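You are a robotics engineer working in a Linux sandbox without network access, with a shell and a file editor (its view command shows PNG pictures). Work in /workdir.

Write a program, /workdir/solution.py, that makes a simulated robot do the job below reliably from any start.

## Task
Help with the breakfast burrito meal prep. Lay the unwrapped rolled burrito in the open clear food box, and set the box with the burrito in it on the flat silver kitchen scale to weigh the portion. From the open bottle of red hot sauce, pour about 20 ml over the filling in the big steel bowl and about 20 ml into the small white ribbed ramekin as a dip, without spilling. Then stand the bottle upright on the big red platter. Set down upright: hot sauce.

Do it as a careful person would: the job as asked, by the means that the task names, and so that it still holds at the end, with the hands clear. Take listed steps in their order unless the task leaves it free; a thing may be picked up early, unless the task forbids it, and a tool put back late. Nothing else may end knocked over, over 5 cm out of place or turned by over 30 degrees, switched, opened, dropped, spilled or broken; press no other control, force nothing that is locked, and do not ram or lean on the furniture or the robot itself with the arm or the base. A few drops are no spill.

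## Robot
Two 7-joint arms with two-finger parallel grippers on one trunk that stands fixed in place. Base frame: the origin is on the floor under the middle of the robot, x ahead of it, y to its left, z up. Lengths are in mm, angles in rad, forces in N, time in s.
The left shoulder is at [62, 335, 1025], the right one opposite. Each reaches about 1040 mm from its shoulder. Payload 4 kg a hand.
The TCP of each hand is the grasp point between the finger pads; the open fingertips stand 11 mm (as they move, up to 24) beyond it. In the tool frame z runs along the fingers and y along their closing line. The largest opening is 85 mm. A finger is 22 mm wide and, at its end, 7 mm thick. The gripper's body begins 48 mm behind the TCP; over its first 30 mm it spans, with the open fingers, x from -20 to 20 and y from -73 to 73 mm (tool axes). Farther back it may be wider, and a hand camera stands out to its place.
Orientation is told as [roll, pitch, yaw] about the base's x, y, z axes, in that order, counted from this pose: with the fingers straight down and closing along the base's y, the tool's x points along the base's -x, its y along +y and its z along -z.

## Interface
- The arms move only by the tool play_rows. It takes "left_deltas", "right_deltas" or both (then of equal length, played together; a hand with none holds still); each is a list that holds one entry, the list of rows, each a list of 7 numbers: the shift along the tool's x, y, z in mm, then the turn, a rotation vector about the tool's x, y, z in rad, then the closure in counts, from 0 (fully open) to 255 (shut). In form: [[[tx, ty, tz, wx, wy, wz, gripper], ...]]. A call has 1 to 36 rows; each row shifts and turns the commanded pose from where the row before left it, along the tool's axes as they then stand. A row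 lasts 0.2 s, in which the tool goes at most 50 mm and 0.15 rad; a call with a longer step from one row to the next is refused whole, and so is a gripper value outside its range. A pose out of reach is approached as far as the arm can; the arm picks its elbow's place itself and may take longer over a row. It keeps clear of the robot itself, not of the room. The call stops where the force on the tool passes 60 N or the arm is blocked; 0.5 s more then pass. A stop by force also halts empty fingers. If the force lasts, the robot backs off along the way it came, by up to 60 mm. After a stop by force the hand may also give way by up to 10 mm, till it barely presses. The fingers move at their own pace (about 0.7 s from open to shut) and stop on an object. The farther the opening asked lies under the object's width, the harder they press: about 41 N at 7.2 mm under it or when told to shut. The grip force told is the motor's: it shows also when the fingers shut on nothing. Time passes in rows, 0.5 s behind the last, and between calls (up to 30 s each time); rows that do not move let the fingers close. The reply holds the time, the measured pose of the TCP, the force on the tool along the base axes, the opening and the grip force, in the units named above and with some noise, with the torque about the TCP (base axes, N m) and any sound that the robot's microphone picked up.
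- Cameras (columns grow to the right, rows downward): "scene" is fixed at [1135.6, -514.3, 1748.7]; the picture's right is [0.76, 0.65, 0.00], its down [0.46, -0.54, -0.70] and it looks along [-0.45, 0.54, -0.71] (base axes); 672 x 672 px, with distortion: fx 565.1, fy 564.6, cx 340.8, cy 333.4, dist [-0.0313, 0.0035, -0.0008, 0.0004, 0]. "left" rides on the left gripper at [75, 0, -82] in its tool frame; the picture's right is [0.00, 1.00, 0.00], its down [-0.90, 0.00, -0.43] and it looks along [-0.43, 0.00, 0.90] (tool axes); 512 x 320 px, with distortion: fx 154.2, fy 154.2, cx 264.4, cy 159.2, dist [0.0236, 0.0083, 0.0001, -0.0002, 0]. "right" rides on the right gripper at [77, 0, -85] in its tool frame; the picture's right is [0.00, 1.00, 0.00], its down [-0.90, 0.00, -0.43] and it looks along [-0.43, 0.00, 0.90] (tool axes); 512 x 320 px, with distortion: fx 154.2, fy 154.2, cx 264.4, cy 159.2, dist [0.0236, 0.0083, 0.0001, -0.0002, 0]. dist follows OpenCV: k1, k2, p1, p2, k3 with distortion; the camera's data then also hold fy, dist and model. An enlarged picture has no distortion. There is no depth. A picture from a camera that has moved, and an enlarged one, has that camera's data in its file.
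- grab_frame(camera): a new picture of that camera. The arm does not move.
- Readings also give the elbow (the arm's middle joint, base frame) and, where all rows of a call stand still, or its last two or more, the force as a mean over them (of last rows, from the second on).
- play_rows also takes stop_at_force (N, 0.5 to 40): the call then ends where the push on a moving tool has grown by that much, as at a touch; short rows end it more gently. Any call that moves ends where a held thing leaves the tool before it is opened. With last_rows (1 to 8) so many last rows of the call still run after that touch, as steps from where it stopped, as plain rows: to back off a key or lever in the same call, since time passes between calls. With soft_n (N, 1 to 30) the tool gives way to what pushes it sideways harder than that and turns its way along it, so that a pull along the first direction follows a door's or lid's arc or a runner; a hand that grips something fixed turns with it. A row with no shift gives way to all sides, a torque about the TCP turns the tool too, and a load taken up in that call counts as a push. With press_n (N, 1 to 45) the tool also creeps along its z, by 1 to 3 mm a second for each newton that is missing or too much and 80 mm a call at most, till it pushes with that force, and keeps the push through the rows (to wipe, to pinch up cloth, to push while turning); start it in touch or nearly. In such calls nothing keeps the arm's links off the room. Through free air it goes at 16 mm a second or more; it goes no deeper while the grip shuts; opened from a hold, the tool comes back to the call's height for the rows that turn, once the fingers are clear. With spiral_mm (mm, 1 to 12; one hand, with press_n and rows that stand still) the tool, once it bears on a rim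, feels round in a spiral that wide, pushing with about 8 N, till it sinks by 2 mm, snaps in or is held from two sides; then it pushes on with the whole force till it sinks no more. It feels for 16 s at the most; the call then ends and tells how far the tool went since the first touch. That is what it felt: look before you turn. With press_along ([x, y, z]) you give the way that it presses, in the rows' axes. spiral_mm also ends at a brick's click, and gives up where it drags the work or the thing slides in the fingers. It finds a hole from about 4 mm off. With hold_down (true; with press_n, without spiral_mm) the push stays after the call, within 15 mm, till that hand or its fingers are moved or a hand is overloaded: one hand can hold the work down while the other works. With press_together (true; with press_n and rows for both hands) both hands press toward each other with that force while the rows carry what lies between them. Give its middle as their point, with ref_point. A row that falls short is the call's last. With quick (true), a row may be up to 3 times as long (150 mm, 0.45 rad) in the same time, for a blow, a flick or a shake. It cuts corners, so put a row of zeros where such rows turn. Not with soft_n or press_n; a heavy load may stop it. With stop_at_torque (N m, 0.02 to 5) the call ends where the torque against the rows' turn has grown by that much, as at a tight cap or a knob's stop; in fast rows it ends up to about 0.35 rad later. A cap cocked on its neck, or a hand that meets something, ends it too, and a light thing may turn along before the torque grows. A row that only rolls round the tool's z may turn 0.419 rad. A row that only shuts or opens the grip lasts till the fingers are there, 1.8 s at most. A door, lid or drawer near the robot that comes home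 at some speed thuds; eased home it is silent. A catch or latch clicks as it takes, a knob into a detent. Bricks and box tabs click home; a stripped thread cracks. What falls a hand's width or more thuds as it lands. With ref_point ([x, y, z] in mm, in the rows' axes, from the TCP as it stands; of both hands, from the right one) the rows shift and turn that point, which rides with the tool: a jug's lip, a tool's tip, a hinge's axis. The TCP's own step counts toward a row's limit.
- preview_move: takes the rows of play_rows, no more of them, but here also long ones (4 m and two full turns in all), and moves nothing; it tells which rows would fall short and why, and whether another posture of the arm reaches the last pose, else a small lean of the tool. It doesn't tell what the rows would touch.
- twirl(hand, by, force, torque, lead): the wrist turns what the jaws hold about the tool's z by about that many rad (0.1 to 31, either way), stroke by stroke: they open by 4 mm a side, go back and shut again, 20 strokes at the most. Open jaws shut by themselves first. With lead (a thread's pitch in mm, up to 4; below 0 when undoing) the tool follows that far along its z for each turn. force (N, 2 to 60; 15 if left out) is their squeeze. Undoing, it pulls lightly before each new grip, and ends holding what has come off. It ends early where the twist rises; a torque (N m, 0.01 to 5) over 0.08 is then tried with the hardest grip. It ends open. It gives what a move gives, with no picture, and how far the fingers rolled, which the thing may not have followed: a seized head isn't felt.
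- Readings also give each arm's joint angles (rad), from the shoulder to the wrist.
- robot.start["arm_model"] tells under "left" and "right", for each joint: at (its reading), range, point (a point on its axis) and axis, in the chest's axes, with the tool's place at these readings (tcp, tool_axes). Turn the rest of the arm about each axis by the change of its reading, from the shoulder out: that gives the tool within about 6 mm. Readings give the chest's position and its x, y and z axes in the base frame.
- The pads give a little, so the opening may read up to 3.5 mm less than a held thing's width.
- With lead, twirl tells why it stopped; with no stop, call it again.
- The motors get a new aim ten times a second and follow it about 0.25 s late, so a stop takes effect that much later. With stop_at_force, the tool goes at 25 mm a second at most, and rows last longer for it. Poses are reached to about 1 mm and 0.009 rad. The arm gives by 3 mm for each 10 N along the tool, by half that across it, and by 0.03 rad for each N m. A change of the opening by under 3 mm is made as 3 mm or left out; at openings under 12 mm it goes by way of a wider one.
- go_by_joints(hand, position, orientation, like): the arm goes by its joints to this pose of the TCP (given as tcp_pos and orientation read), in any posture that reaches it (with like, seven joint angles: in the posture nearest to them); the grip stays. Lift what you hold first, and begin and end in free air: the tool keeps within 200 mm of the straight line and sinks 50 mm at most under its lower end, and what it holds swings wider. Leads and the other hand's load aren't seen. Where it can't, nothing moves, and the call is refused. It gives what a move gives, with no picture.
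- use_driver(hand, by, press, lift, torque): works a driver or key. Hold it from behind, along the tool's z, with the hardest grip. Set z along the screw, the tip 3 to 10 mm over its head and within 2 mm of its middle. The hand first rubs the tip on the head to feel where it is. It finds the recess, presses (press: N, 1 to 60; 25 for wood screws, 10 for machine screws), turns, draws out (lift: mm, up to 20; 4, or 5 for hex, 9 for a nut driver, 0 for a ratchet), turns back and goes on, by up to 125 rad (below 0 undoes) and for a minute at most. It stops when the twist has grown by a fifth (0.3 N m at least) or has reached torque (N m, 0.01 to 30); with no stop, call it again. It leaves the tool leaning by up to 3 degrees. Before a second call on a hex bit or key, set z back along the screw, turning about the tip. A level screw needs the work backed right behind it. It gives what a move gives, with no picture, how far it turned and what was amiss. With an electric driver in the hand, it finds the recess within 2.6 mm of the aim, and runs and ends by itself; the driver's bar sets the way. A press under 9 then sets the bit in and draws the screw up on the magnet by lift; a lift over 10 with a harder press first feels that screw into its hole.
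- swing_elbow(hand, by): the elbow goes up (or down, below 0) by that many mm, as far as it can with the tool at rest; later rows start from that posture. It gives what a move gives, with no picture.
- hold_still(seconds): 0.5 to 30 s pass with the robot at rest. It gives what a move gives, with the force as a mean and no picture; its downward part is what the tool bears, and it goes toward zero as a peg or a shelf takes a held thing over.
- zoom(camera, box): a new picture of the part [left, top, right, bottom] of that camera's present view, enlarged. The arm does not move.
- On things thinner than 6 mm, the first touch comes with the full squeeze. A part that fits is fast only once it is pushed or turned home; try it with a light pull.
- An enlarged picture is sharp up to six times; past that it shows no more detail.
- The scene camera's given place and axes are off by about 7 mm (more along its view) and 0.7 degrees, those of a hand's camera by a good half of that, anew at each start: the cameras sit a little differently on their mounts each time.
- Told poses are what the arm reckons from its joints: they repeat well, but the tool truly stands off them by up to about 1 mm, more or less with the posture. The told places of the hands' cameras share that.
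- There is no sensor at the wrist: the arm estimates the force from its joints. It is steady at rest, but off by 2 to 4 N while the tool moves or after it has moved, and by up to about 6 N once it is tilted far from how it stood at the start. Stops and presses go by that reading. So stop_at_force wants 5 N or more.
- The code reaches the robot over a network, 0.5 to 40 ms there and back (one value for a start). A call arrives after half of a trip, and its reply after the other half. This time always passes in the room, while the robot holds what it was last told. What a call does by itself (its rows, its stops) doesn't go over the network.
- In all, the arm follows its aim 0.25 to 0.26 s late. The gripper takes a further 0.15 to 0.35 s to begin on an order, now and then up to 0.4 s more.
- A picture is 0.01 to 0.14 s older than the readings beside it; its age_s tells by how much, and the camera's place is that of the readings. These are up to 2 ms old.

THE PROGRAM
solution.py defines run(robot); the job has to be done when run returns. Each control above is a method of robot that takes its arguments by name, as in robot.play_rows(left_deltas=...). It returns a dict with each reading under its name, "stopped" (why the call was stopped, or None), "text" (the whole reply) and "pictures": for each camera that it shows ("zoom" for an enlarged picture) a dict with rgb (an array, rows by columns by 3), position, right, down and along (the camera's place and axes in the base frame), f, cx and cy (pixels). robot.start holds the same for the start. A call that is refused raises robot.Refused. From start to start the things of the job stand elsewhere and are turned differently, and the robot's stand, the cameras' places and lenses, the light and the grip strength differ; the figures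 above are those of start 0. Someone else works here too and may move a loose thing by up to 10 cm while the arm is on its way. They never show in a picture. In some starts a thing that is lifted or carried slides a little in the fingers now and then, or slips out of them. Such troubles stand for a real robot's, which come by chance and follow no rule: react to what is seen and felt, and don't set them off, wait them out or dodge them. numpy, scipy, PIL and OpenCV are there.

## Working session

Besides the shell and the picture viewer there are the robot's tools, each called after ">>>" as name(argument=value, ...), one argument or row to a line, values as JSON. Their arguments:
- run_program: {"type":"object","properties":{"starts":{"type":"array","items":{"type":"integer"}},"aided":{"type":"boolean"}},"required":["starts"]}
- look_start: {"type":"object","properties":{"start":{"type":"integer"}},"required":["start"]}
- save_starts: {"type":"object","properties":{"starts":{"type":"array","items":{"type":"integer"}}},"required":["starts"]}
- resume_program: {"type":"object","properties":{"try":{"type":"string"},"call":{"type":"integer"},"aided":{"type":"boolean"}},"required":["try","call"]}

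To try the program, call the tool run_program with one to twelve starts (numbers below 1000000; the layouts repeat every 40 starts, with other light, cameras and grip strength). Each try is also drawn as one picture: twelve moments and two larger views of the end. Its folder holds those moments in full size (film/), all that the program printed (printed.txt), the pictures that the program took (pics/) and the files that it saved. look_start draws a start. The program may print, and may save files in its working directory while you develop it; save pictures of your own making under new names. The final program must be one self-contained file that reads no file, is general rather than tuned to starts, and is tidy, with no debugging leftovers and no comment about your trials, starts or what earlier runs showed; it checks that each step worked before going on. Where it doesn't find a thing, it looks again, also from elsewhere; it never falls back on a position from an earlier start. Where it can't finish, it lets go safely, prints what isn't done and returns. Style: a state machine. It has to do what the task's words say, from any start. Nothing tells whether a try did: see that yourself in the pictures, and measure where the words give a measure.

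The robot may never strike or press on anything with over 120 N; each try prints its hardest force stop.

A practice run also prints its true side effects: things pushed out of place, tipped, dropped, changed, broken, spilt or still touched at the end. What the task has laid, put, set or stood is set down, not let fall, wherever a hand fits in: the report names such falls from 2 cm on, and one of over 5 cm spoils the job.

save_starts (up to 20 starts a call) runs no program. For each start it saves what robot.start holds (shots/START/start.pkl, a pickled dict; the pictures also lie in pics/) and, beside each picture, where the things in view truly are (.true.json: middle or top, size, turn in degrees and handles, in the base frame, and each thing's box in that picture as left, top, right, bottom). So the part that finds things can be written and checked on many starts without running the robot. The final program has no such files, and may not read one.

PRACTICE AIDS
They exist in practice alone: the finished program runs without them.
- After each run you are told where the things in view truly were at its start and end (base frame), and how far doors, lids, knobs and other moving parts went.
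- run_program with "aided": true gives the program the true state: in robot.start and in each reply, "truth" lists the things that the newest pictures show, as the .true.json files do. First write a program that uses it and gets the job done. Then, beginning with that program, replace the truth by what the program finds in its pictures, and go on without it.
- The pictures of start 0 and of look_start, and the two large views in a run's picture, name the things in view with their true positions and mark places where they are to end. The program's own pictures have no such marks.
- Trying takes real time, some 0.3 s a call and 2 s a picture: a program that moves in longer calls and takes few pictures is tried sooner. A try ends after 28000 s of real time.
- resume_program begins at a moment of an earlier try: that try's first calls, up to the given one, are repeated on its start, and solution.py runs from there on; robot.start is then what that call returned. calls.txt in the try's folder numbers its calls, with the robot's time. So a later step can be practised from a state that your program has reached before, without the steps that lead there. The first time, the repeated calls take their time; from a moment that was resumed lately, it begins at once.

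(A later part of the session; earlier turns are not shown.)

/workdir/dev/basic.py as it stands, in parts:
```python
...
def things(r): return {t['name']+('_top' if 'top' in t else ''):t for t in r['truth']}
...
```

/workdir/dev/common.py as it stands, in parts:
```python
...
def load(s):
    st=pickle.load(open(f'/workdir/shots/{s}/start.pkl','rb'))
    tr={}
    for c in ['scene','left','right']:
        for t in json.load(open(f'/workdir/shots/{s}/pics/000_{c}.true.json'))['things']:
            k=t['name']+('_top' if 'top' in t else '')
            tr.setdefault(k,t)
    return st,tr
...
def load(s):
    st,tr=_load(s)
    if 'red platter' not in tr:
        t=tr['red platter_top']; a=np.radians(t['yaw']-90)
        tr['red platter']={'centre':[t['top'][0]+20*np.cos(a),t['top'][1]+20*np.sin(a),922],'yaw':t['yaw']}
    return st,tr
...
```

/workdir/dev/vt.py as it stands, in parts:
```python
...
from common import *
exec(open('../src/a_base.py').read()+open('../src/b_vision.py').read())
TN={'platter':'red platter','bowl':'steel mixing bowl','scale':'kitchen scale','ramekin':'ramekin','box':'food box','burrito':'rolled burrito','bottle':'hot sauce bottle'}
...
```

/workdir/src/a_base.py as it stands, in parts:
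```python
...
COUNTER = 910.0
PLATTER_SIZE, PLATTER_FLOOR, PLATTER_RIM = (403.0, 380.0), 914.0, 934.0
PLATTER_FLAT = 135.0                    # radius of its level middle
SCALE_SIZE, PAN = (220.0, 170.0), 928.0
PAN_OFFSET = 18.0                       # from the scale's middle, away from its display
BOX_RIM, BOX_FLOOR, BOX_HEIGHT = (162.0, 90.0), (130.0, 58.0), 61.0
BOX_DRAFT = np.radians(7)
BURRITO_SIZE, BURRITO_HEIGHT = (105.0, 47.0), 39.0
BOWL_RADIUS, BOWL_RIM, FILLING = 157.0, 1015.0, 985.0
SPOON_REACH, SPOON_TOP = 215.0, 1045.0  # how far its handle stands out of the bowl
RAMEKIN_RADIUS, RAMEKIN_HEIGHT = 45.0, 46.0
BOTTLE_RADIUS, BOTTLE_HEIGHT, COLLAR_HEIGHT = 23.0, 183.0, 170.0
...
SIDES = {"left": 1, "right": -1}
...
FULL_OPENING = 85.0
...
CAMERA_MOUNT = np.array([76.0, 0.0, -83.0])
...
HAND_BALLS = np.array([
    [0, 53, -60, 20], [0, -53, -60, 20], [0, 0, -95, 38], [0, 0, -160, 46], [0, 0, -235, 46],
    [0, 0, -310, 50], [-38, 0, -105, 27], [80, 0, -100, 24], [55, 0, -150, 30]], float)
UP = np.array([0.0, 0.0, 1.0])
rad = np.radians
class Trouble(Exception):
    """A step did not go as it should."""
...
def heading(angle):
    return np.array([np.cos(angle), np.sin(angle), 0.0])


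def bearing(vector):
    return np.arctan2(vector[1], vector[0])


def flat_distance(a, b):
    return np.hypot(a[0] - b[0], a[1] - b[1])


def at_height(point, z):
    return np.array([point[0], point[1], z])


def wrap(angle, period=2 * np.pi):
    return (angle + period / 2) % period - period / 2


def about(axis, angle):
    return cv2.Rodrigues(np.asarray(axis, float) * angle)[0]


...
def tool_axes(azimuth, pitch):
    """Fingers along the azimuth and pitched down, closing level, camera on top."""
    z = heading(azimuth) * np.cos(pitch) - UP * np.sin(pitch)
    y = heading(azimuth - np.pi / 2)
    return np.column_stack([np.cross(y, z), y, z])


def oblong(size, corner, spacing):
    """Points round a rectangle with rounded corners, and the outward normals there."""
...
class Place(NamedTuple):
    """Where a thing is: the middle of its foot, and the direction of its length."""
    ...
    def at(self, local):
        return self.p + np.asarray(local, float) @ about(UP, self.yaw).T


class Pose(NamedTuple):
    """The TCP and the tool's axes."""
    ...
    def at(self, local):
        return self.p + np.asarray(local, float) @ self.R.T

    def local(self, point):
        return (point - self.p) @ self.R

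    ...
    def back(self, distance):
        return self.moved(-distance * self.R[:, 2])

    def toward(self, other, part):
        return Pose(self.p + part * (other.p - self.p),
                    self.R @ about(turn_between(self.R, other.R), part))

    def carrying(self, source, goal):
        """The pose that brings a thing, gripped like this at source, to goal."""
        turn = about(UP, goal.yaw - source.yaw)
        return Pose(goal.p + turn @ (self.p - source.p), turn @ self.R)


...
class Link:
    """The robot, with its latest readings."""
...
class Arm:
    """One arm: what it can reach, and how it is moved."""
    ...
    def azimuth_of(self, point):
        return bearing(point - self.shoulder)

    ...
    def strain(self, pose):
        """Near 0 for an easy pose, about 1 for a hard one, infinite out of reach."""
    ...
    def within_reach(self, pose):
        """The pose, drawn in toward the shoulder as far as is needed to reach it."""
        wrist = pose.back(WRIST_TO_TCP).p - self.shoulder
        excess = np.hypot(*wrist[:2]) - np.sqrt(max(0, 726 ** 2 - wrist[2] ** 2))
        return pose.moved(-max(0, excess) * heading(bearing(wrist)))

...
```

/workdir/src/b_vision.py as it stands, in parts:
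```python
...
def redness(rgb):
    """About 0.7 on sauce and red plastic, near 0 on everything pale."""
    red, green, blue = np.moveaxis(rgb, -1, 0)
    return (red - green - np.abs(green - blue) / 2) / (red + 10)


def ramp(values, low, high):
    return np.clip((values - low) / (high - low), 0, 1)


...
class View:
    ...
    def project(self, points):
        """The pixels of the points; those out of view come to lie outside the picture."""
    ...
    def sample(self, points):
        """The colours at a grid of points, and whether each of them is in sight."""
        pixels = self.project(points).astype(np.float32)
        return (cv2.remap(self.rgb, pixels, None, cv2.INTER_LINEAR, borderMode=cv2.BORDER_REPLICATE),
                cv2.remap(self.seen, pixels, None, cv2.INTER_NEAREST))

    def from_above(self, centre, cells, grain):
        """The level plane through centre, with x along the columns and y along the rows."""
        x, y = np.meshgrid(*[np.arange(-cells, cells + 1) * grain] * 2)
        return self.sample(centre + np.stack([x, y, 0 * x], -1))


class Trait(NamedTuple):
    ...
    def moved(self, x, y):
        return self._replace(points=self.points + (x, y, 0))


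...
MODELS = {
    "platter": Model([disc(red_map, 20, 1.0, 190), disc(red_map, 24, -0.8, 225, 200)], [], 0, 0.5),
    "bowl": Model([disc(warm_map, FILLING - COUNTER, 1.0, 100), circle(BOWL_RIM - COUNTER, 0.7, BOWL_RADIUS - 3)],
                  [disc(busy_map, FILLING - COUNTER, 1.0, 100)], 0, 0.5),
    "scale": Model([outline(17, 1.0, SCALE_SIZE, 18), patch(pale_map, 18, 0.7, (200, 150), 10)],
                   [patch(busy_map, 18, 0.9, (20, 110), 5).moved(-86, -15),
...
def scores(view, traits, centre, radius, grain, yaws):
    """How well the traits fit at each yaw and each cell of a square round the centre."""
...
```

View /workdir/v/a.png

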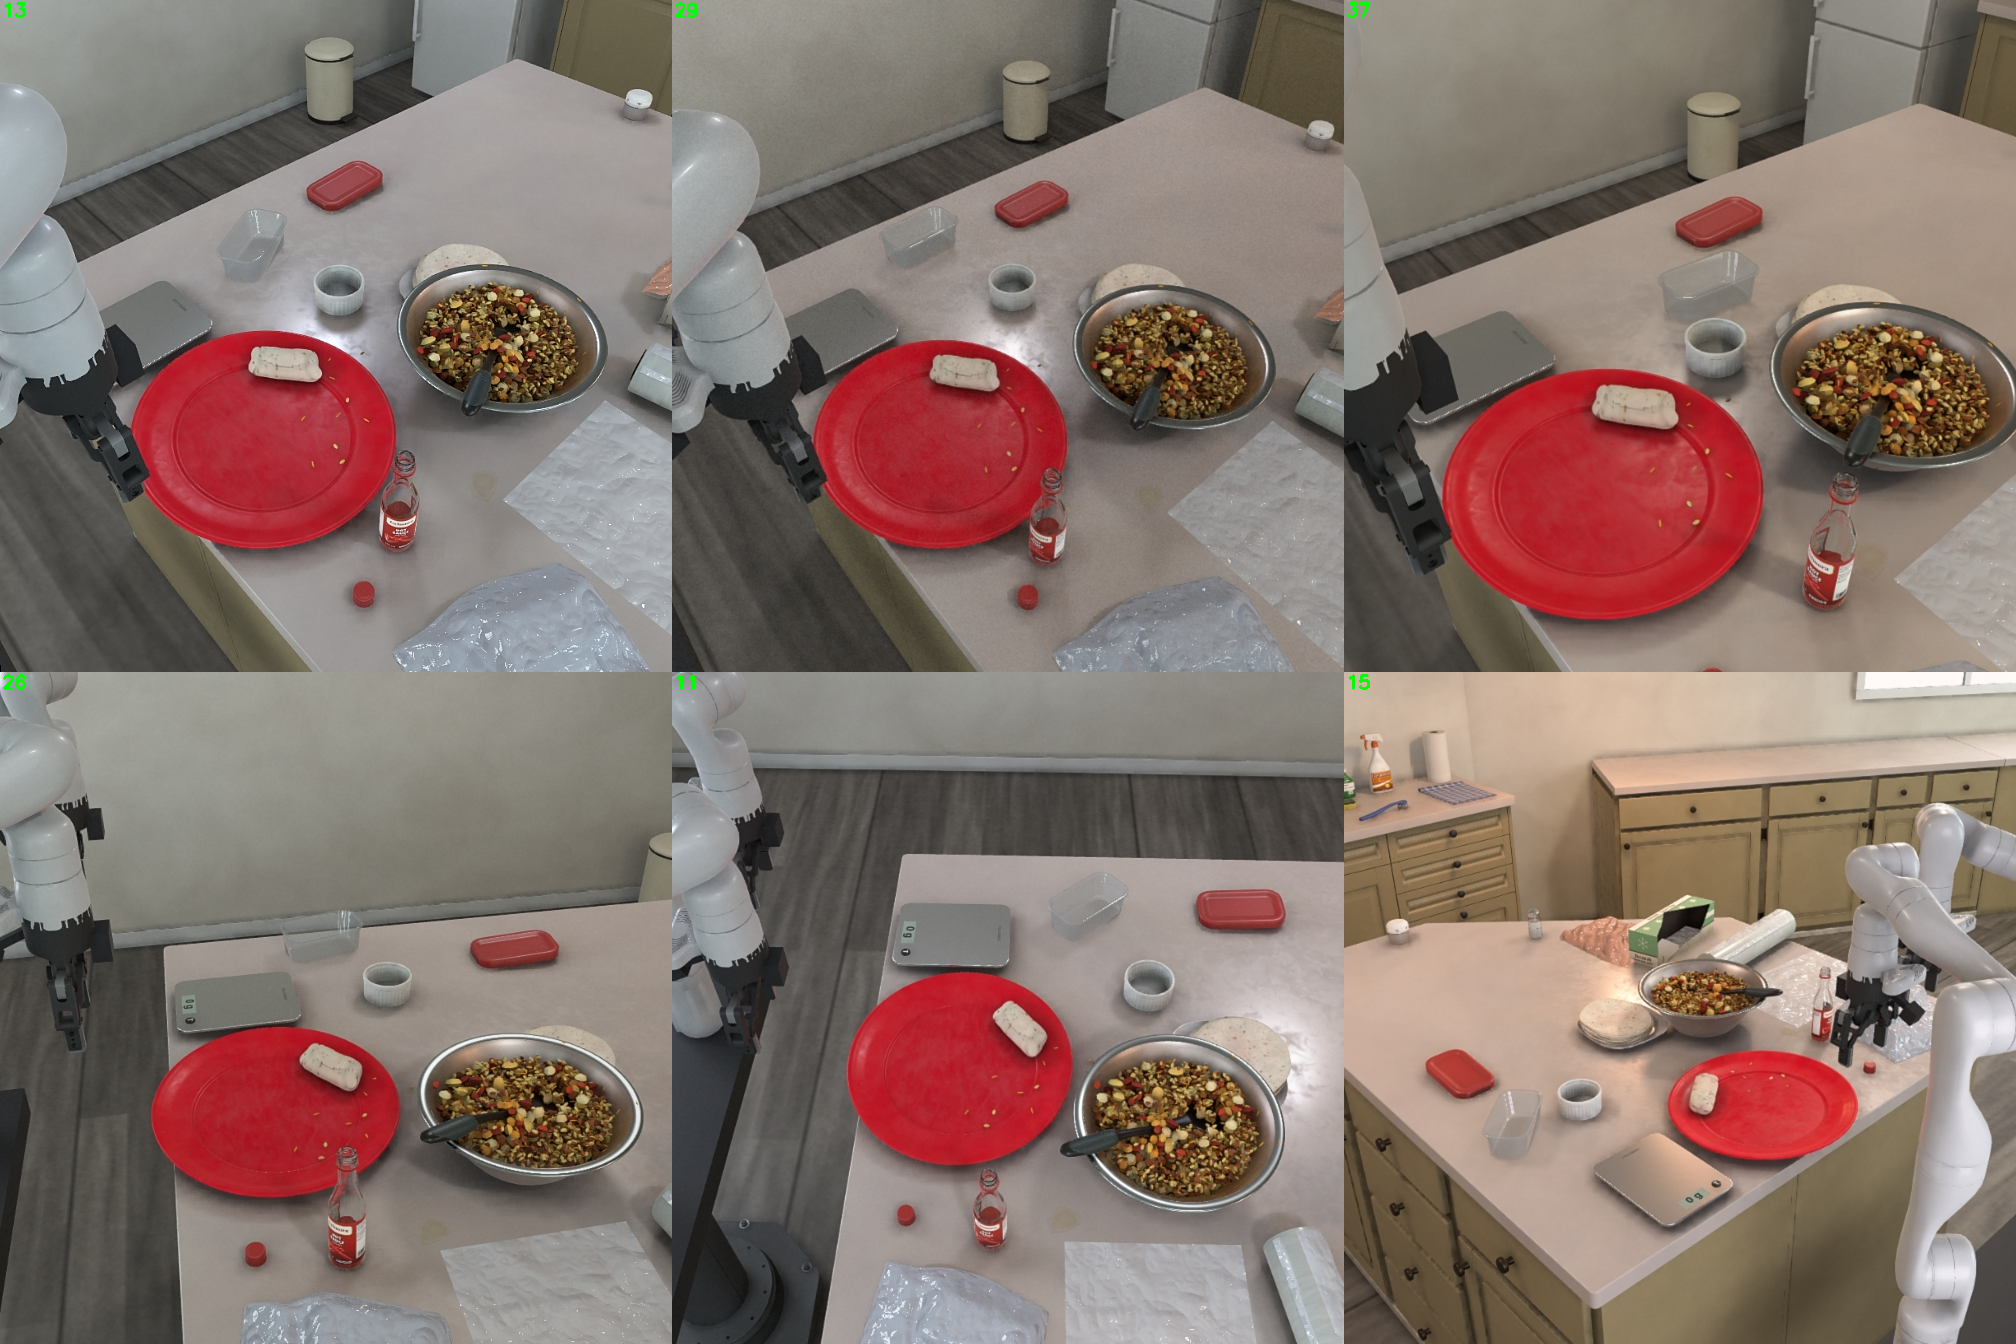

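```bash
cd /workdir/src && cat >> b_vision.py <<'E'


def yaws_of(model):
    return np.arange(0, model.period, rad(6)) if model.period else np.zeros(1)


def peak(total, centre, grain, yaws):
    layer, row, column = np.unravel_index(total.argmax(), total.shape)
    shift = np.array([column - total.shape[2] // 2, row - total.shape[1] // 2, 0]) * grain
    return float(total.max()), Place(centre + shift, yaws[layer])


def candidates(view, name, centre, radius, allowed, count=3, grain=4.0):
    """The places that look most like the thing, as (score, place)."""
    model = MODELS[name]
    yaws = yaws_of(model)
    total = scores(view, model.shape + model.marks, centre, radius, grain, yaws)
    x, y = np.meshgrid(*[(np.arange(total.shape[1]) - total.shape[1] // 2) * grain] * 2)
    points = centre + np.stack([x, y, 0 * x], -1)
    total *= allowed(points)
    found = []
    for _ in range(count):
        found.append(peak(total, centre, grain, yaws))
        total *= np.linalg.norm(points - found[-1][1].p, axis=-1) > 90
    return found


def fit(view, name, guess, radius):
    """The best fit of the thing's shape near a guess, as (score, place)."""
    model = MODELS[name]
    yaws = guess.yaw + (np.arange(-90, 90, 5) * rad(1) if model.period else np.zeros(1))
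    _, place = peak(scores(view, model.shape, guess.p, radius, 3.0, yaws), guess.p, 3.0, yaws)
    yaws = place.yaw + (np.arange(-4, 4.1, 1) * rad(1) if model.period else np.zeros(1))
    return peak(scores(view, model.shape, place.p, 6, 1.0, yaws), place.p, 1.0, yaws)


def spoon_bearing(view, bowl):
    """The direction in which the dark handle of the spoon crosses the bowl's rim."""
    angles, radii = np.meshgrid(rad(np.arange(0, 360, 2)), np.arange(125, 185, 5), indexing="ij")
    grid = np.stack([radii * np.cos(angles), radii * np.sin(angles), spoon_height(radii) - 12 - bowl.p[2]], -1)
    rgb, seen = view.sample(bowl.p + grid)
    darkness = ((1 - ramp(rgb.max(axis=2) / np.median(rgb.max(axis=2)), 0.4, 0.9)) * seen).mean(axis=1)
    return angles[np.argmax(sum(np.roll(darkness, k) for k in range(-2, 3))), 0]


def spoon_height(radius):
    return BOWL_RIM + (SPOON_TOP - BOWL_RIM) * (radius - 110) / (SPOON_REACH - 110)


class Neck:
    """The bottle's neck as a hand camera sees it from the side."""
    GRAIN = 0.25

    def __init__(self, view, foot, axis):
        across = np.cross(foot - view.position, axis)
        across /= np.linalg.norm(across)
        self.heights, offsets = np.arange(205, 95, -self.GRAIN), np.arange(-45, 45, self.GRAIN)
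        rgb, seen = view.sample(foot + self.heights[:, None, None] * axis + offsets[:, None] * across)
        self.red = ((redness(cv2.GaussianBlur(rgb, (0, 0), 1)) > 0.33) * seen).astype(np.uint8)
        self.level = self.collar = None
        bars = cv2.morphologyEx(self.red, cv2.MORPH_OPEN, np.ones((5, int(14 / self.GRAIN) | 1), np.uint8))
        _, _, boxes, centres = cv2.connectedComponentsWithStats(bars)
        for (left, _, width, height, _), (_, row) in zip(boxes[1:] * self.GRAIN, centres[1:]):
            if 21 < width < 40 and 3 < height < 16:
                self.level = self.heights[int(row)]
                apparent = foot + self.level * axis + (offsets[0] + left + width / 2) * across
                self.collar = view.position + (apparent - view.position) * COLLAR_WIDTH / width
                break

    def sauce_gap(self):
        """How far short of the collar the sauce ends."""
        _, labels = cv2.connectedComponents(self.red * (self.heights < self.level - 7)[:, None])
        body = np.setdiff1d(labels[self.heights < self.level - 58, 100:-100], 0)
        rows = np.flatnonzero(np.isin(labels, body).sum(axis=1) >= 3)
        return self.level - self.heights[rows[0] if len(rows) else -1]
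E
sed -i 's/^BOTTLE_RADIUS, BOTTLE_HEIGHT, COLLAR_HEIGHT = .*/BOTTLE_RADIUS, BOTTLE_HEIGHT = 23.0, 183.0\nCOLLAR_HEIGHT, COLLAR_WIDTH = 170.0, 29.0/' a_base.py
python - <<'E'
s=open('b_vision.py').read()
s=s.replace('''    def from_above(self''','''    def hide_gripper(self, pose, opening):
        """Mark the pixels that show the camera's own hand."""
        inner = opening / 2 - 2
        parts = [[(13, inner, 25), (13, inner + 13, 25), (17, inner, -22), (17, inner + 24, -18)],
                 [(21, inner, -20), (21, inner + 26, -18), (21, 76, -48), (21, 76, -85), (21, 8, -75)],
                 [(22, 0, -50), (22, 45, -50), (40, 0, -85), (40, 45, -85)]]
        for part, side in product(parts, (1, -1)):
            corners = np.vstack([np.array(part) * (face, side, 1) for face in (1, -1)])
            hull = cv2.convexHull(self.project(pose.at(corners)).astype(np.int32))
            cv2.fillConvexPoly(self.seen, hull, 0)

    def box_round(self, points):
        """The part of the picture that holds the points: left, top, right, bottom."""
        pixels, size = self.project(points), np.array(self.seen.shape[::-1])
        return [*np.clip(pixels.min(axis=0), 0, size - 60), *np.clip(pixels.max(axis=0), 60, size)]

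    def from_above(self''')
open('b_vision.py','w').write(s)
E
cat > c_plan.py <<'E'


# -------------------------------------------------------------------- planning

BOX_OPENING, LOADED_OPENING, BURRITO_OPENING = 40.0, 28.0, 72.0
BOTTLE_PITCH, BOTTLE_GRIP = rad(15), 80.0
FOOTPRINTS = {  # upright posts that cover a thing: along its length, radius, height
    "platter": [(0, 205, PLATTER_RIM - COUNTER)],
    "bowl": [(0, BOWL_RADIUS + 3, BOWL_RIM - COUNTER)]
    + [(r, 18, spoon_height(r) - COUNTER) for r in np.linspace(120, SPOON_REACH - 15, 5)],
    "scale": [(x, 102, PAN - COUNTER + 3) for x in (-35, 35)],
    "ramekin": [(0, RAMEKIN_RADIUS, RAMEKIN_HEIGHT)],
    "burrito": [(x, 26, BURRITO_HEIGHT + 2) for x in (-28, 0, 28)],
    "bottle": [(0, BOTTLE_RADIUS, BOTTLE_HEIGHT)],
    "box": [(x, 49, BOX_HEIGHT) for x in (-38, 0, 38)],
}


def hand_balls(opening):
    fingers = [[0, side * (opening / 2 + y), z, radius]
               for side in (1, -1) for y, z, radius in ((4, 10, 11), (10, -20, 15))]
    return np.vstack([HAND_BALLS, fingers])


def load_balls(name, grasp, place):
    """Balls in tool axes that stand for the thing which is gripped at that place."""
    if name == "bottle":
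        balls = np.array([[0, 0, h, BOTTLE_RADIUS if h < 115 else 15] for h in (20, 50, 80, 110, 145, 170)], float)
    else:
        ring = oblong(BOX_RIM if name == "box" else BURRITO_SIZE, 15, 30)[0]
        balls = np.c_[ring, np.zeros(len(ring))]
    return np.c_[grasp.local(place.at(balls[:, :3])), balls[:, 3]]


class Layout(dict):
    """The last seen place of each thing that stands somewhere."""

    def support(self, name, point):
        """The height of what the thing would stand on at that point."""
        if name in ("box", "burrito", "bottle"):
            if "scale" in self and flat_distance(point, self["scale"].p) < 90:
                return PAN
            if flat_distance(point, self["platter"].p) < 180:
                return PLATTER_FLOOR
        return COUNTER

    def pan(self):
        return at_height(self["scale"].at([PAN_OFFSET, 0, 0]), PAN)

    def posts(self, without=(), floor=COUNTER):
        """What is in the way, as rows of x, y, radius and top."""
        posts = [[0, 0, 1e5, floor]]
        for name, place in self.items():
            if name not in without:
                posts += [[*place.at([x, 0, 0])[:2], radius, place.p[2] + height]
                          for x, radius, height in FOOTPRINTS[name]]
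        return np.array(posts)

    def with_(self, **places):
        return Layout({**self, **places})


def clearance(pose, balls, posts):
    centres = pose.at(balls[:, :3])[:, None]
    beside = np.maximum(0, np.linalg.norm(centres[..., :2] - posts[:, :2], axis=-1) - posts[:, 2])
    return (np.hypot(beside, np.maximum(0, centres[..., 2] - posts[:, 3])) - balls[:, 3:]).min()


def hardship(arm, poses, balls, posts):
    """The cost of poses by how near they come to the arm's limits and to other things."""
    total = 0.0
    for pose in poses:
        total += arm.strain(pose)
        gap = clearance(pose, balls, posts) if total < np.inf else 0
        if gap <= 0:
            return np.inf
        total += 3 * max(0, 1 - gap / 22) ** 2
    return total


def cheapest(options, what):
    """Of (cost, option) pairs, the option of least cost."""
    cost, option = min(options, key=lambda pair: pair[0], default=(np.inf, None))
    if cost == np.inf:
        raise Trouble(f"found no way to {what}")
    return option


def route(arm, goal, balls, posts, margin):
    """The lowest way up, across and down to the goal that stays clear by the margin."""
    start = arm.aim
    for z in np.arange(max(start.p[2], goal.p[2]), 1400, 8):
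        a, b = (arm.within_reach(Pose(at_height(pose.p, z), pose.R)) for pose in (start, goal))
        if all(clearance(a.toward(b, part), balls, posts) >= margin for part in np.linspace(0, 1, 25)):
            return [a, b, goal]
    raise Trouble("found no free way")


def look_pose(arm, point, swerve=0.0):
    """A pose whose camera looks steeply down on the point, past the fingers."""
    azimuth = arm.azimuth_of(point) + swerve
    axes = tool_axes(azimuth, rad(48))
    camera = at_height(point, max(point[2] + 270, 1250)) - 130 * heading(azimuth)
    return arm.within_reach(Pose(camera - axes @ CAMERA_MOUNT, axes))


def box_pinches(box, walls, pitches):
    """Poses that pinch the middle of a wall at the rim, leaning with the wall."""
    for wall, way, pitch in product(walls, (1, -1), pitches):
        outward = box.yaw + wall * np.pi / 2
        axes = about(heading(outward + np.pi / 2), BOX_DRAFT) @ tool_axes(outward + way * np.pi / 2, rad(pitch))
        height = BOX_HEIGHT + np.interp(pitch, (50, 65), (-4, 2))
        yield pitch, Pose(box.p + heading(outward) * (BOX_RIM[wall % 2] / 2 - 4) + UP * height, axes)


def burrito_grasps(burrito):
    for way, pitch in product((0, np.pi), (72, 65, 58)):
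        yield pitch, Pose(burrito.p + UP * 33, tool_axes(burrito.yaw + way, rad(pitch)))


def laying_poses(grasp, box):
    """The poses that hold a burrito, gripped by its middle, just over the box's floor."""
    for way in (0, np.pi):
        turn = about(UP, box.yaw + way - bearing(grasp.R[:, 2]))
        yield Pose(box.p + UP * (BOX_HEIGHT - 14), turn @ grasp.R)


def plan_box_pinch(arm, layout, loaded):
    posts = layout.posts(without=("box", "burrito") if loaded else ("box",))
    walls, pitches = ((1, 3), (78, 70, 62, 54)) if loaded else (range(4), (70, 60, 50, 42, 35))
    for pitch, pinch in box_pinches(layout["box"], walls, pitches):
        cost = hardship(arm, [pinch, pinch.moved(UP * 30)], hand_balls(BOX_OPENING), posts)
        yield cost + ((pitches[0] - pitch) / 25) ** 2, pinch


def plan_burrito_grasp(arm, layout):
    posts = layout.posts(without=("burrito", "platter"))
    for pitch, grasp in burrito_grasps(layout["burrito"]):
        cost = hardship(arm, [grasp], hand_balls(BURRITO_OPENING), posts) + ((72 - pitch) / 12) ** 2
        yield cost + min(arm.strain(pose) for pose in laying_poses(grasp, layout["box"])), grasp


def plan_stage(arm, layout, pinch, source):
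    """Places for the box on the platter, from which the burrito is best laid into it."""
    middle, burrito = at_height(layout["platter"].p, PLATTER_FLOOR), layout["burrito"]
    floor = oblong(BOX_FLOOR, 14, 20)[0]
    posts = layout.posts(without=("platter",))
    balls = np.vstack([hand_balls(BOX_OPENING), load_balls("box", pinch, source) + (0, 0, 0, 0)])
    away = bearing(middle - burrito.p)
    for distance, aside, yaw in product((20, 45, 70), (-0.7, 0, 0.7), rad(np.arange(0, 360, 15))):
        place = Place(middle + distance * heading(away + aside), yaw)
        overhang = np.linalg.norm(place.at(floor) - middle, axis=1).max() - PLATTER_FLAT
        pose = pinch.carrying(source, place)
        cost = hardship(arm, [pose.moved(UP * 22)], balls, posts) if overhang < 0 else np.inf
        if cost < np.inf:
            cost += min(option[0] for option in plan_burrito_grasp(arm, layout.with_(box=place)))
            cost += 0.5 * wrap(bearing(pose.R[:, 2]) - arm.azimuth_of(middle)) ** 2
            yield cost + max(0, 1 + overhang / 30) ** 2, place


def plan_weighing(arm, layout, pinch, source):
    posts = layout.posts(without=("scale",))
    for quarter in range(4):
        place = Place(layout.pan(), layout["scale"].yaw + quarter * np.pi / 2)
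        pose = pinch.carrying(source, place)
        cost = hardship(arm, [pose], hand_balls(LOADED_OPENING), posts)
        yield cost + 0.5 * wrap(bearing(pose.R[:, 2]) - arm.azimuth_of(place.p)) ** 2, place


def plan_bottle_grasp(arm, layout, foot):
    """Level grasps of the bottle at that place, with room to come in and to lift."""
    posts = layout.posts(without=("bottle",))
    for swerve in rad(np.arange(-40, 41, 10)):
        grasp = Pose(foot + UP * BOTTLE_GRIP, tool_axes(arm.azimuth_of(foot) + swerve, BOTTLE_PITCH))
        cost = hardship(arm, [grasp, grasp.back(40), grasp.back(75)], hand_balls(FULL_OPENING), posts)
        cost += hardship(arm, [grasp.moved(UP * rise) for rise in (30, 60)], hand_balls(2 * BOTTLE_RADIUS), posts)
        yield cost + 4 * swerve ** 2, grasp


class Pour(NamedTuple):
    """A way to tip the bottle so that its mouth comes down over a spot."""
    spot: np.ndarray
    azimuth: float      # of the fingers while the bottle is upright
    aside: float        # from that azimuth to the direction in which the bottle tips

    def pose(self, tilt, mouth):
        """The pose at a tilt, for the bottle's mouth at that point in tool axes."""
        tilt, ahead = rad(tilt), self.azimuth + self.aside
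        axes = about(heading(ahead + np.pi / 2), tilt) @ tool_axes(self.azimuth, BOTTLE_PITCH)
        short = 8 + (BOTTLE_HEIGHT - BOTTLE_GRIP) * (1 - np.sin(min(tilt, np.pi / 2)))
        rise = (BOTTLE_HEIGHT - 25) * max(0, np.cos(tilt))
        return Pose(self.spot - short * heading(ahead) + rise * UP - axes @ mouth, axes)

    def way(self, arm, mouth, tilts):
        return [arm.within_reach(self.pose(tilt, mouth)) if tilt < 60 else self.pose(tilt, mouth) for tilt in tilts]


def pour_spots(layout, vessel):
    """Points over the vessel for the bottle's mouth, as (cost, point)."""
    place = layout[vessel]
    if vessel == "ramekin":
        return [(rise / 40, place.p + UP * (100 + rise)) for rise in (0, 20, 40, 70)]
    spots = [(radius, place.yaw + off) for radius in (50, 75) for off in rad(np.arange(45, 316, 22.5))]
    return [(rise / 40 + radius / 100, at_height(place.p + radius * heading(angle), BOWL_RIM + 65 + rise))
            for radius, angle in spots for rise in (0, 15, 35) if radius * abs(wrap(angle - place.yaw)) > 55]


def plan_pour(arm, layout, vessel):
    upright = Pose(UP * BOTTLE_GRIP, tool_axes(0, BOTTLE_PITCH))
    mouth = upright.local(UP * BOTTLE_HEIGHT)
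    balls = np.vstack([hand_balls(2 * BOTTLE_RADIUS), load_balls("bottle", upright, Place(np.zeros(3)))])
    posts = layout.posts(without=("bottle",), floor=COUNTER + 25)
    for (cost, spot), swerve, aside in product(pour_spots(layout, vessel), (-25, -10, 5, 20), (-75, -62, 62, 75)):
        pour = Pour(spot, arm.azimuth_of(spot) + rad(swerve) * np.sign(aside), rad(aside))
        cost += hardship(arm, pour.way(arm, mouth, (97, 85)), balls, posts)
        if cost < np.inf:
            cost += hardship(arm, pour.way(arm, mouth, (65, 35, 0)), balls, posts) / 4
            yield cost + (swerve / 40) ** 2 + (abs(aside) - 62) / 60, pour
E
cd ../dev; cat > pt.py <<'E'
import sys,time
from common import *
exec(''.join(open('../src/'+f).read() for f in ('a_base.py','b_vision.py','c_plan.py')))
TN={'platter':'red platter','bowl':'steel mixing bowl','scale':'kitchen scale','ramekin':'ramekin','box':'food box','burrito':'rolled burrito','bottle':'hot sauce bottle'}
def true_layout(tr):
    L=Layout(); a=rad(tr['steel mixing bowl']['yaw']-180)
    for n,k in TN.items():
        t=tr[k]; yaw={'bowl':a+rad(-158),'scale':a,'burrito':a+rad(127),'box':rad(t.get('yaw',0))}.get(n,0)
        L[n]=Place(np.array([*t['centre'][:2],914. if n=='burrito' else 910.]),yaw)
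    return L
class R: pass
def best(o):
    o=list(o); return min(o,key=lambda p:p[0],default=(np.inf,None))
D=lambda x:int(round(np.degrees(wrap(x))))
if __name__=='__main__':
  for s in eval(sys.argv[1]):
    st,tr=load(s); r=R(); r.start=st; link=Link(r); arms=[Arm(link,h) for h in SIDES]; L=true_layout(tr); t0=time.time()
    c,g,a=min(((*best(plan_box_pinch(a,L,False)),a) for a in arms),key=lambda x:x[0])
    src=L.pop('box'); c2,pl=best(plan_stage(a,L,g,src)); L['box']=pl
    c3,gb=best(plan_burrito_grasp(a,L)); L.pop('burrito'); c4,g2=best(plan_box_pinch(a,L,True)); L.pop('box'); c5,w=best(plan_weighing(a,L,g2,pl)); L['box']=w
    pit=lambda g:D(np.arcsin(-g.R[2,2]))
    print(s,a.side[0],'pinch %.1f p%d | stage %.1f off%d yaw%d az%d| bur %.1f p%d | pinch %.1f p%d | weigh %.1f %d'%(c,pit(g),c2,flat_distance(pl.p,L['platter'].p),D(pl.yaw),D(bearing(g.carrying(src,pl).R[:,2])),c3,pit(gb),c4,pit(g2),c5,D(w.yaw)),end=' || ')
    for a in arms:
        cb,g=best(plan_bottle_grasp(a,L,L['bottle'].p)); o=a.side[0]+' b%.1f'%cb
        for v in ('bowl','ramekin'):
            c,p=best(plan_pour(a,L,v)); o+=' %.1f'%c+('' if c==np.inf else '(%d,%d)'%(D(p.aside),p.spot[2]))
        print(o,end=' ; ')
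    print('%.0fs'%(time.time()-t0))
E
export OMP_NUM_THREADS=1; (python pt.py "range(20)" > /tmp/o1 &  python pt.py "range(20,40)" > /tmp/o2; wait); cat /tmp/o1 /tmp/o2
```

```text
0 l pinch 1.2 p49 | stage 0.3 off45 yaw-105 az-23| bur 0.3 p72 | pinch 0.0 p76 | weigh 0.2 0 || l b7.1 2.1(-75,1095) 0.0(-62,1010) ; r b0.3 0.8(-62,1080) 1.6(-75,1010) ; 1s
1 l pinch 2.8 p35 | stage 0.2 off19 yaw-15 az-20| bur 0.2 p72 | pinch 0.0 p76 | weigh 0.2 0 || l b0.0 1.4(-75,1080) 0.0(-62,1010) ; r b0.5 0.8(-62,1080) 1.4(-75,1010) ; 1s
2 r pinch 0.3 p59 | stage 0.2 off44 yaw-30 az-18| bur 0.2 p72 | pinch 0.0 p76 | weigh 0.1 135 || l b0.3 inf inf ; r binf 0.5(-62,1080) 0.0(-62,1010) ; 2s
3 l pinch 0.2 p59 | stage 0.9 off45 yaw-150 az-48| bur 0.8 p65 | pinch 0.0 p76 | weigh 0.1 -180 || l b0.0 4.0(-75,1080) 0.2(-75,1010) ; r b0.0 1.4(-75,1080) 2.2(-75,1010) ; 1s
4 l pinch 0.4 p59 | stage 0.8 off45 yaw90 az-12| bur 0.8 p65 | pinch 0.0 p76 | weigh 0.2 -180 || l b0.0 4.0(-75,1080) 0.2(-75,1010) ; r b0.1 1.4(-75,1080) 1.9(-75,1010) ; 1s
5 l pinch 0.7 p49 | stage 0.3 off20 yaw-45 az-37| bur 0.3 p72 | pinch 0.0 p76 | weigh 0.2 0 || l b0.0 2.1(-75,1095) 0.2(-75,1010) ; r b0.1 0.8(-62,1080) inf ; 2s
6 l pinch 0.1 p69 | stage 1.1 off45 yaw0 az-71| bur 0.9 p65 | pinch 0.1 p69 | weigh 0.0 0 || l b1.4 inf 2.4(-75,1010) ; r b0.5 0.5(-62,1080) inf ; 1s
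7 l pinch 0.6 p49 | stage 0.2 off45 yaw-120 az-22| bur 0.2 p72 | pinch 0.0 p76 | weigh 0.1 0 || l b0.0 1.4(-75,1080) 0.0(-62,1010) ; r b0.1 0.8(-62,1080) 1.7(-75,1010) ; 1s
8 l pinch 0.7 p49 | stage 0.7 off45 yaw-105 az-7| bur 0.7 p65 | pinch 0.0 p76 | weigh 0.1 0 || l b0.0 2.5(-75,1080) 0.1(62,1010) ; r b0.5 1.2(-75,1080) 2.7(-75,1010) ; 1s
9 l pinch 0.4 p59 | stage 0.2 off19 yaw165 az-27| bur 0.2 p72 | pinch 0.0 p76 | weigh 0.1 -180 || l b0.0 1.1(-75,1080) 0.0(-62,1010) ; r b0.5 1.0(-62,1080) inf ; 1s
10 l pinch 0.4 p59 | stage 0.6 off45 yaw75 az-27| bur 0.6 p65 | pinch 0.0 p76 | weigh 0.1 -180 || l b0.0 2.2(-75,1080) 0.2(-62,1010) ; r b0.1 1.5(-75,1080) inf ; 1s
11 l pinch 0.4 p59 | stage 0.2 off19 yaw165 az-27| bur 0.2 p72 | pinch 0.0 p76 | weigh 0.1 -180 || l b0.0 1.1(-75,1080) 0.1(-62,1010) ; r b0.1 1.0(-62,1080) inf ; 1s
12 l pinch 0.0 p69 | stage 0.2 off44 yaw105 az-4| bur 0.2 p72 | pinch 0.0 p76 | weigh 0.2 -135 || l b0.2 0.5(-62,1080) 0.0(-62,1010) ; r b0.0 inf inf ; 1s
13 l pinch 0.5 p59 | stage 0.2 off19 yaw-15 az-27| bur 0.2 p72 | pinch 0.0 p76 | weigh 0.2 0 || l b0.0 1.4(-75,1080) 0.0(-62,1010) ; r b0.5 0.8(-62,1080) 2.4(-75,1010) ; 1s
14 l pinch 0.0 p69 | stage 0.2 off44 yaw-105 az4| bur 0.2 p72 | pinch 0.0 p76 | weigh 0.2 -135 || l b0.0 0.5(-62,1080) 0.0(-62,1010) ; r b0.0 inf inf ; 1s
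15 l pinch 0.7 p49 | stage 0.2 off45 yaw-105 az-23| bur 0.2 p72 | pinch 0.0 p76 | weigh 0.1 0 || l b0.3 1.1(-75,1080) 0.0(-62,1010) ; r b0.0 1.0(-62,1080) inf ; 1s
16 l pinch 1.9 p42 | stage 0.9 off45 yaw90 az-6| bur 0.8 p65 | pinch 0.0 p76 | weigh 0.2 -180 || l b0.0 4.0(-75,1080) 0.1(-62,1010) ; r b0.0 1.4(-75,1080) 2.8(-75,1030) ; 1s
17 l pinch 0.9 p49 | stage 0.2 off20 yaw150 az-22| bur 0.2 p72 | pinch 0.0 p76 | weigh 0.1 -180 || l b0.0 1.4(-75,1080) 0.0(-62,1010) ; r b0.5 0.8(-62,1080) 1.2(-75,1010) ; 2s
18 l pinch 1.5 p42 | stage 0.3 off20 yaw150 az-36| bur 0.3 p72 | pinch 0.0 p76 | weigh 0.2 -180 || l b0.0 2.1(-75,1095) 0.2(-75,1010) ; r b0.5 0.8(-62,1080) inf ; 1s
19 l pinch 1.3 p42 | stage 0.2 off45 yaw60 az-24| bur 0.2 p72 | pinch 0.0 p76 | weigh 0.1 -180 || l b0.0 1.4(-75,1080) 0.2(62,1010) ; r b0.0 0.8(-62,1080) inf ; 1s
20 l pinch 1.8 p42 | stage 0.5 off45 yaw75 az-21| bur 0.5 p72 | pinch 0.0 p76 | weigh 0.2 -180 || l b0.0 2.7(-75,1080) 0.0(-62,1010) ; r b1.1 0.6(-62,1080) 2.0(-75,1010) ; 1s
21 l pinch 0.2 p59 | stage 0.2 off45 yaw75 az-27| bur 0.2 p72 | pinch 0.0 p76 | weigh 0.1 -180 || l b0.0 1.4(-75,1080) 0.0(-62,1010) ; r b0.5 0.8(-62,1080) inf ; 1s
22 l pinch 1.3 p42 | stage 0.6 off45 yaw-105 az-9| bur 0.5 p72 | pinch 0.0 p76 | weigh 0.2 0 || l b0.0 2.7(-75,1080) 0.2(-75,1010) ; r b1.1 0.6(-62,1080) 2.9(-75,1010) ; 1s
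23 l pinch 2.1 p42 | stage 0.2 off45 yaw60 az-24| bur 0.2 p72 | pinch 0.0 p76 | weigh 0.1 -180 || l b0.0 1.4(-75,1080) 0.0(-62,1010) ; r b1.1 0.8(-62,1080) 1.2(-75,1010) ; 1s
24 l pinch 1.3 p42 | stage 0.2 off45 yaw-120 az-24| bur 0.2 p72 | pinch 0.0 p76 | weigh 0.1 0 || l b0.4 1.1(-75,1080) 0.0(-62,1010) ; r b0.0 1.0(-62,1080) 2.6(-75,1010) ; 1s
25 l pinch 0.3 p59 | stage 0.2 off20 yaw135 az-33| bur 0.2 p72 | pinch 0.0 p76 | weigh 0.1 -180 || l b0.5 1.4(-75,1080) 0.0(-62,1010) ; r b0.0 0.8(-62,1080) 1.3(-75,1010) ; 1s
26 l pinch 0.2 p59 | stage 0.2 off20 yaw150 az-18| bur 0.2 p72 | pinch 0.0 p76 | weigh 0.1 -180 || l b0.0 1.1(-75,1080) 0.0(-62,1010) ; r b0.5 1.0(-62,1080) inf ; 1s
27 l pinch 0.4 p59 | stage 0.2 off45 yaw75 az-27| bur 0.2 p72 | pinch 0.0 p76 | weigh 0.1 -180 || l b0.0 1.1(-75,1080) 0.0(-62,1010) ; r binf 1.0(-62,1080) inf ; 1s
28 l pinch 1.3 p49 | stage 0.3 off19 yaw165 az-23| bur 0.3 p72 | pinch 0.0 p76 | weigh 0.1 -180 || l b0.0 2.1(-75,1095) 0.0(-62,1010) ; r b0.5 0.8(-62,1080) 1.2(-75,1010) ; 1s
29 l pinch 0.7 p49 | stage 0.2 off20 yaw150 az-22| bur 0.2 p72 | pinch 0.0 p76 | weigh 0.1 -180 || l b0.0 1.4(-75,1080) 0.0(-62,1010) ; r b1.1 0.8(-62,1080) inf ; 1s
30 l pinch 2.4 p35 | stage 0.2 off45 yaw-105 az-20| bur 0.2 p72 | pinch 0.0 p76 | weigh 0.1 0 || l b0.0 1.4(-75,1080) 0.0(-62,1010) ; r b0.5 0.8(-62,1080) 1.8(-75,1010) ; 1s
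31 l pinch 0.7 p49 | stage 0.2 off19 yaw-15 az-23| bur 0.2 p72 | pinch 0.0 p76 | weigh 0.2 0 || l b0.0 1.4(-75,1080) 0.3(-75,1010) ; r b1.1 0.8(-62,1080) inf ; 1s
32 l pinch 0.2 p59 | stage 0.5 off20 yaw135 az-33| bur 0.5 p72 | pinch 0.1 p76 | weigh 0.2 -180 || l b0.0 2.7(-75,1080) 1.2(75,1010) ; r b1.1 0.6(-62,1080) inf ; 1s
33 r pinch 1.7 p42 | stage 0.3 off20 yaw-120 az-36| bur 0.2 p72 | pinch 0.0 p76 | weigh 0.1 135 || l binf inf inf ; r binf 0.5(-62,1080) 0.0(-62,1010) ; 2s
34 l pinch 0.3 p59 | stage 0.2 off20 yaw-45 az-33| bur 0.2 p72 | pinch 0.0 p76 | weigh 0.2 0 || l b0.0 1.4(-75,1080) 0.0(-62,1010) ; r b1.1 0.8(-62,1080) inf ; 1s
35 l pinch 0.7 p49 | stage 0.3 off45 yaw60 az-22| bur 0.3 p72 | pinch 0.0 p76 | weigh 0.2 -180 || l b0.0 2.1(-75,1095) 0.0(-62,1010) ; r b1.1 0.8(-62,1080) 1.3(-75,1010) ; 1s
36 l pinch 2.0 p42 | stage 0.5 off45 yaw75 az-21| bur 0.5 p72 | pinch 0.0 p76 | weigh 0.2 -180 || l b0.5 2.7(-75,1080) 0.2(75,1010) ; r b0.0 0.6(-62,1080) inf ; 1s
37 l pinch 2.4 p35 | stage 0.2 off19 yaw165 az-20| bur 0.2 p72 | pinch 0.0 p76 | weigh 0.1 -180 || l b2.5 1.4(-75,1080) 0.0(-62,1010) ; r b0.0 0.8(-62,1080) 1.2(-75,1010) ; 1s
38 l pinch 0.2 p59 | stage 0.5 off20 yaw135 az-33| bur 0.5 p72 | pinch 0.1 p76 | weigh 0.2 -180 || l b0.0 2.7(-75,1080) 1.8(-75,1010) ; r b1.1 0.6(-62,1080) inf ; 1s
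39 r pinch 1.3 p49 | stage 0.2 off20 yaw90 az-8| bur 0.2 p72 | pinch 0.0 p76 | weigh 0.1 135 || l b1.5 inf inf ; r binf 0.5(-62,1080) 0.0(-62,1010) ; 2s
```

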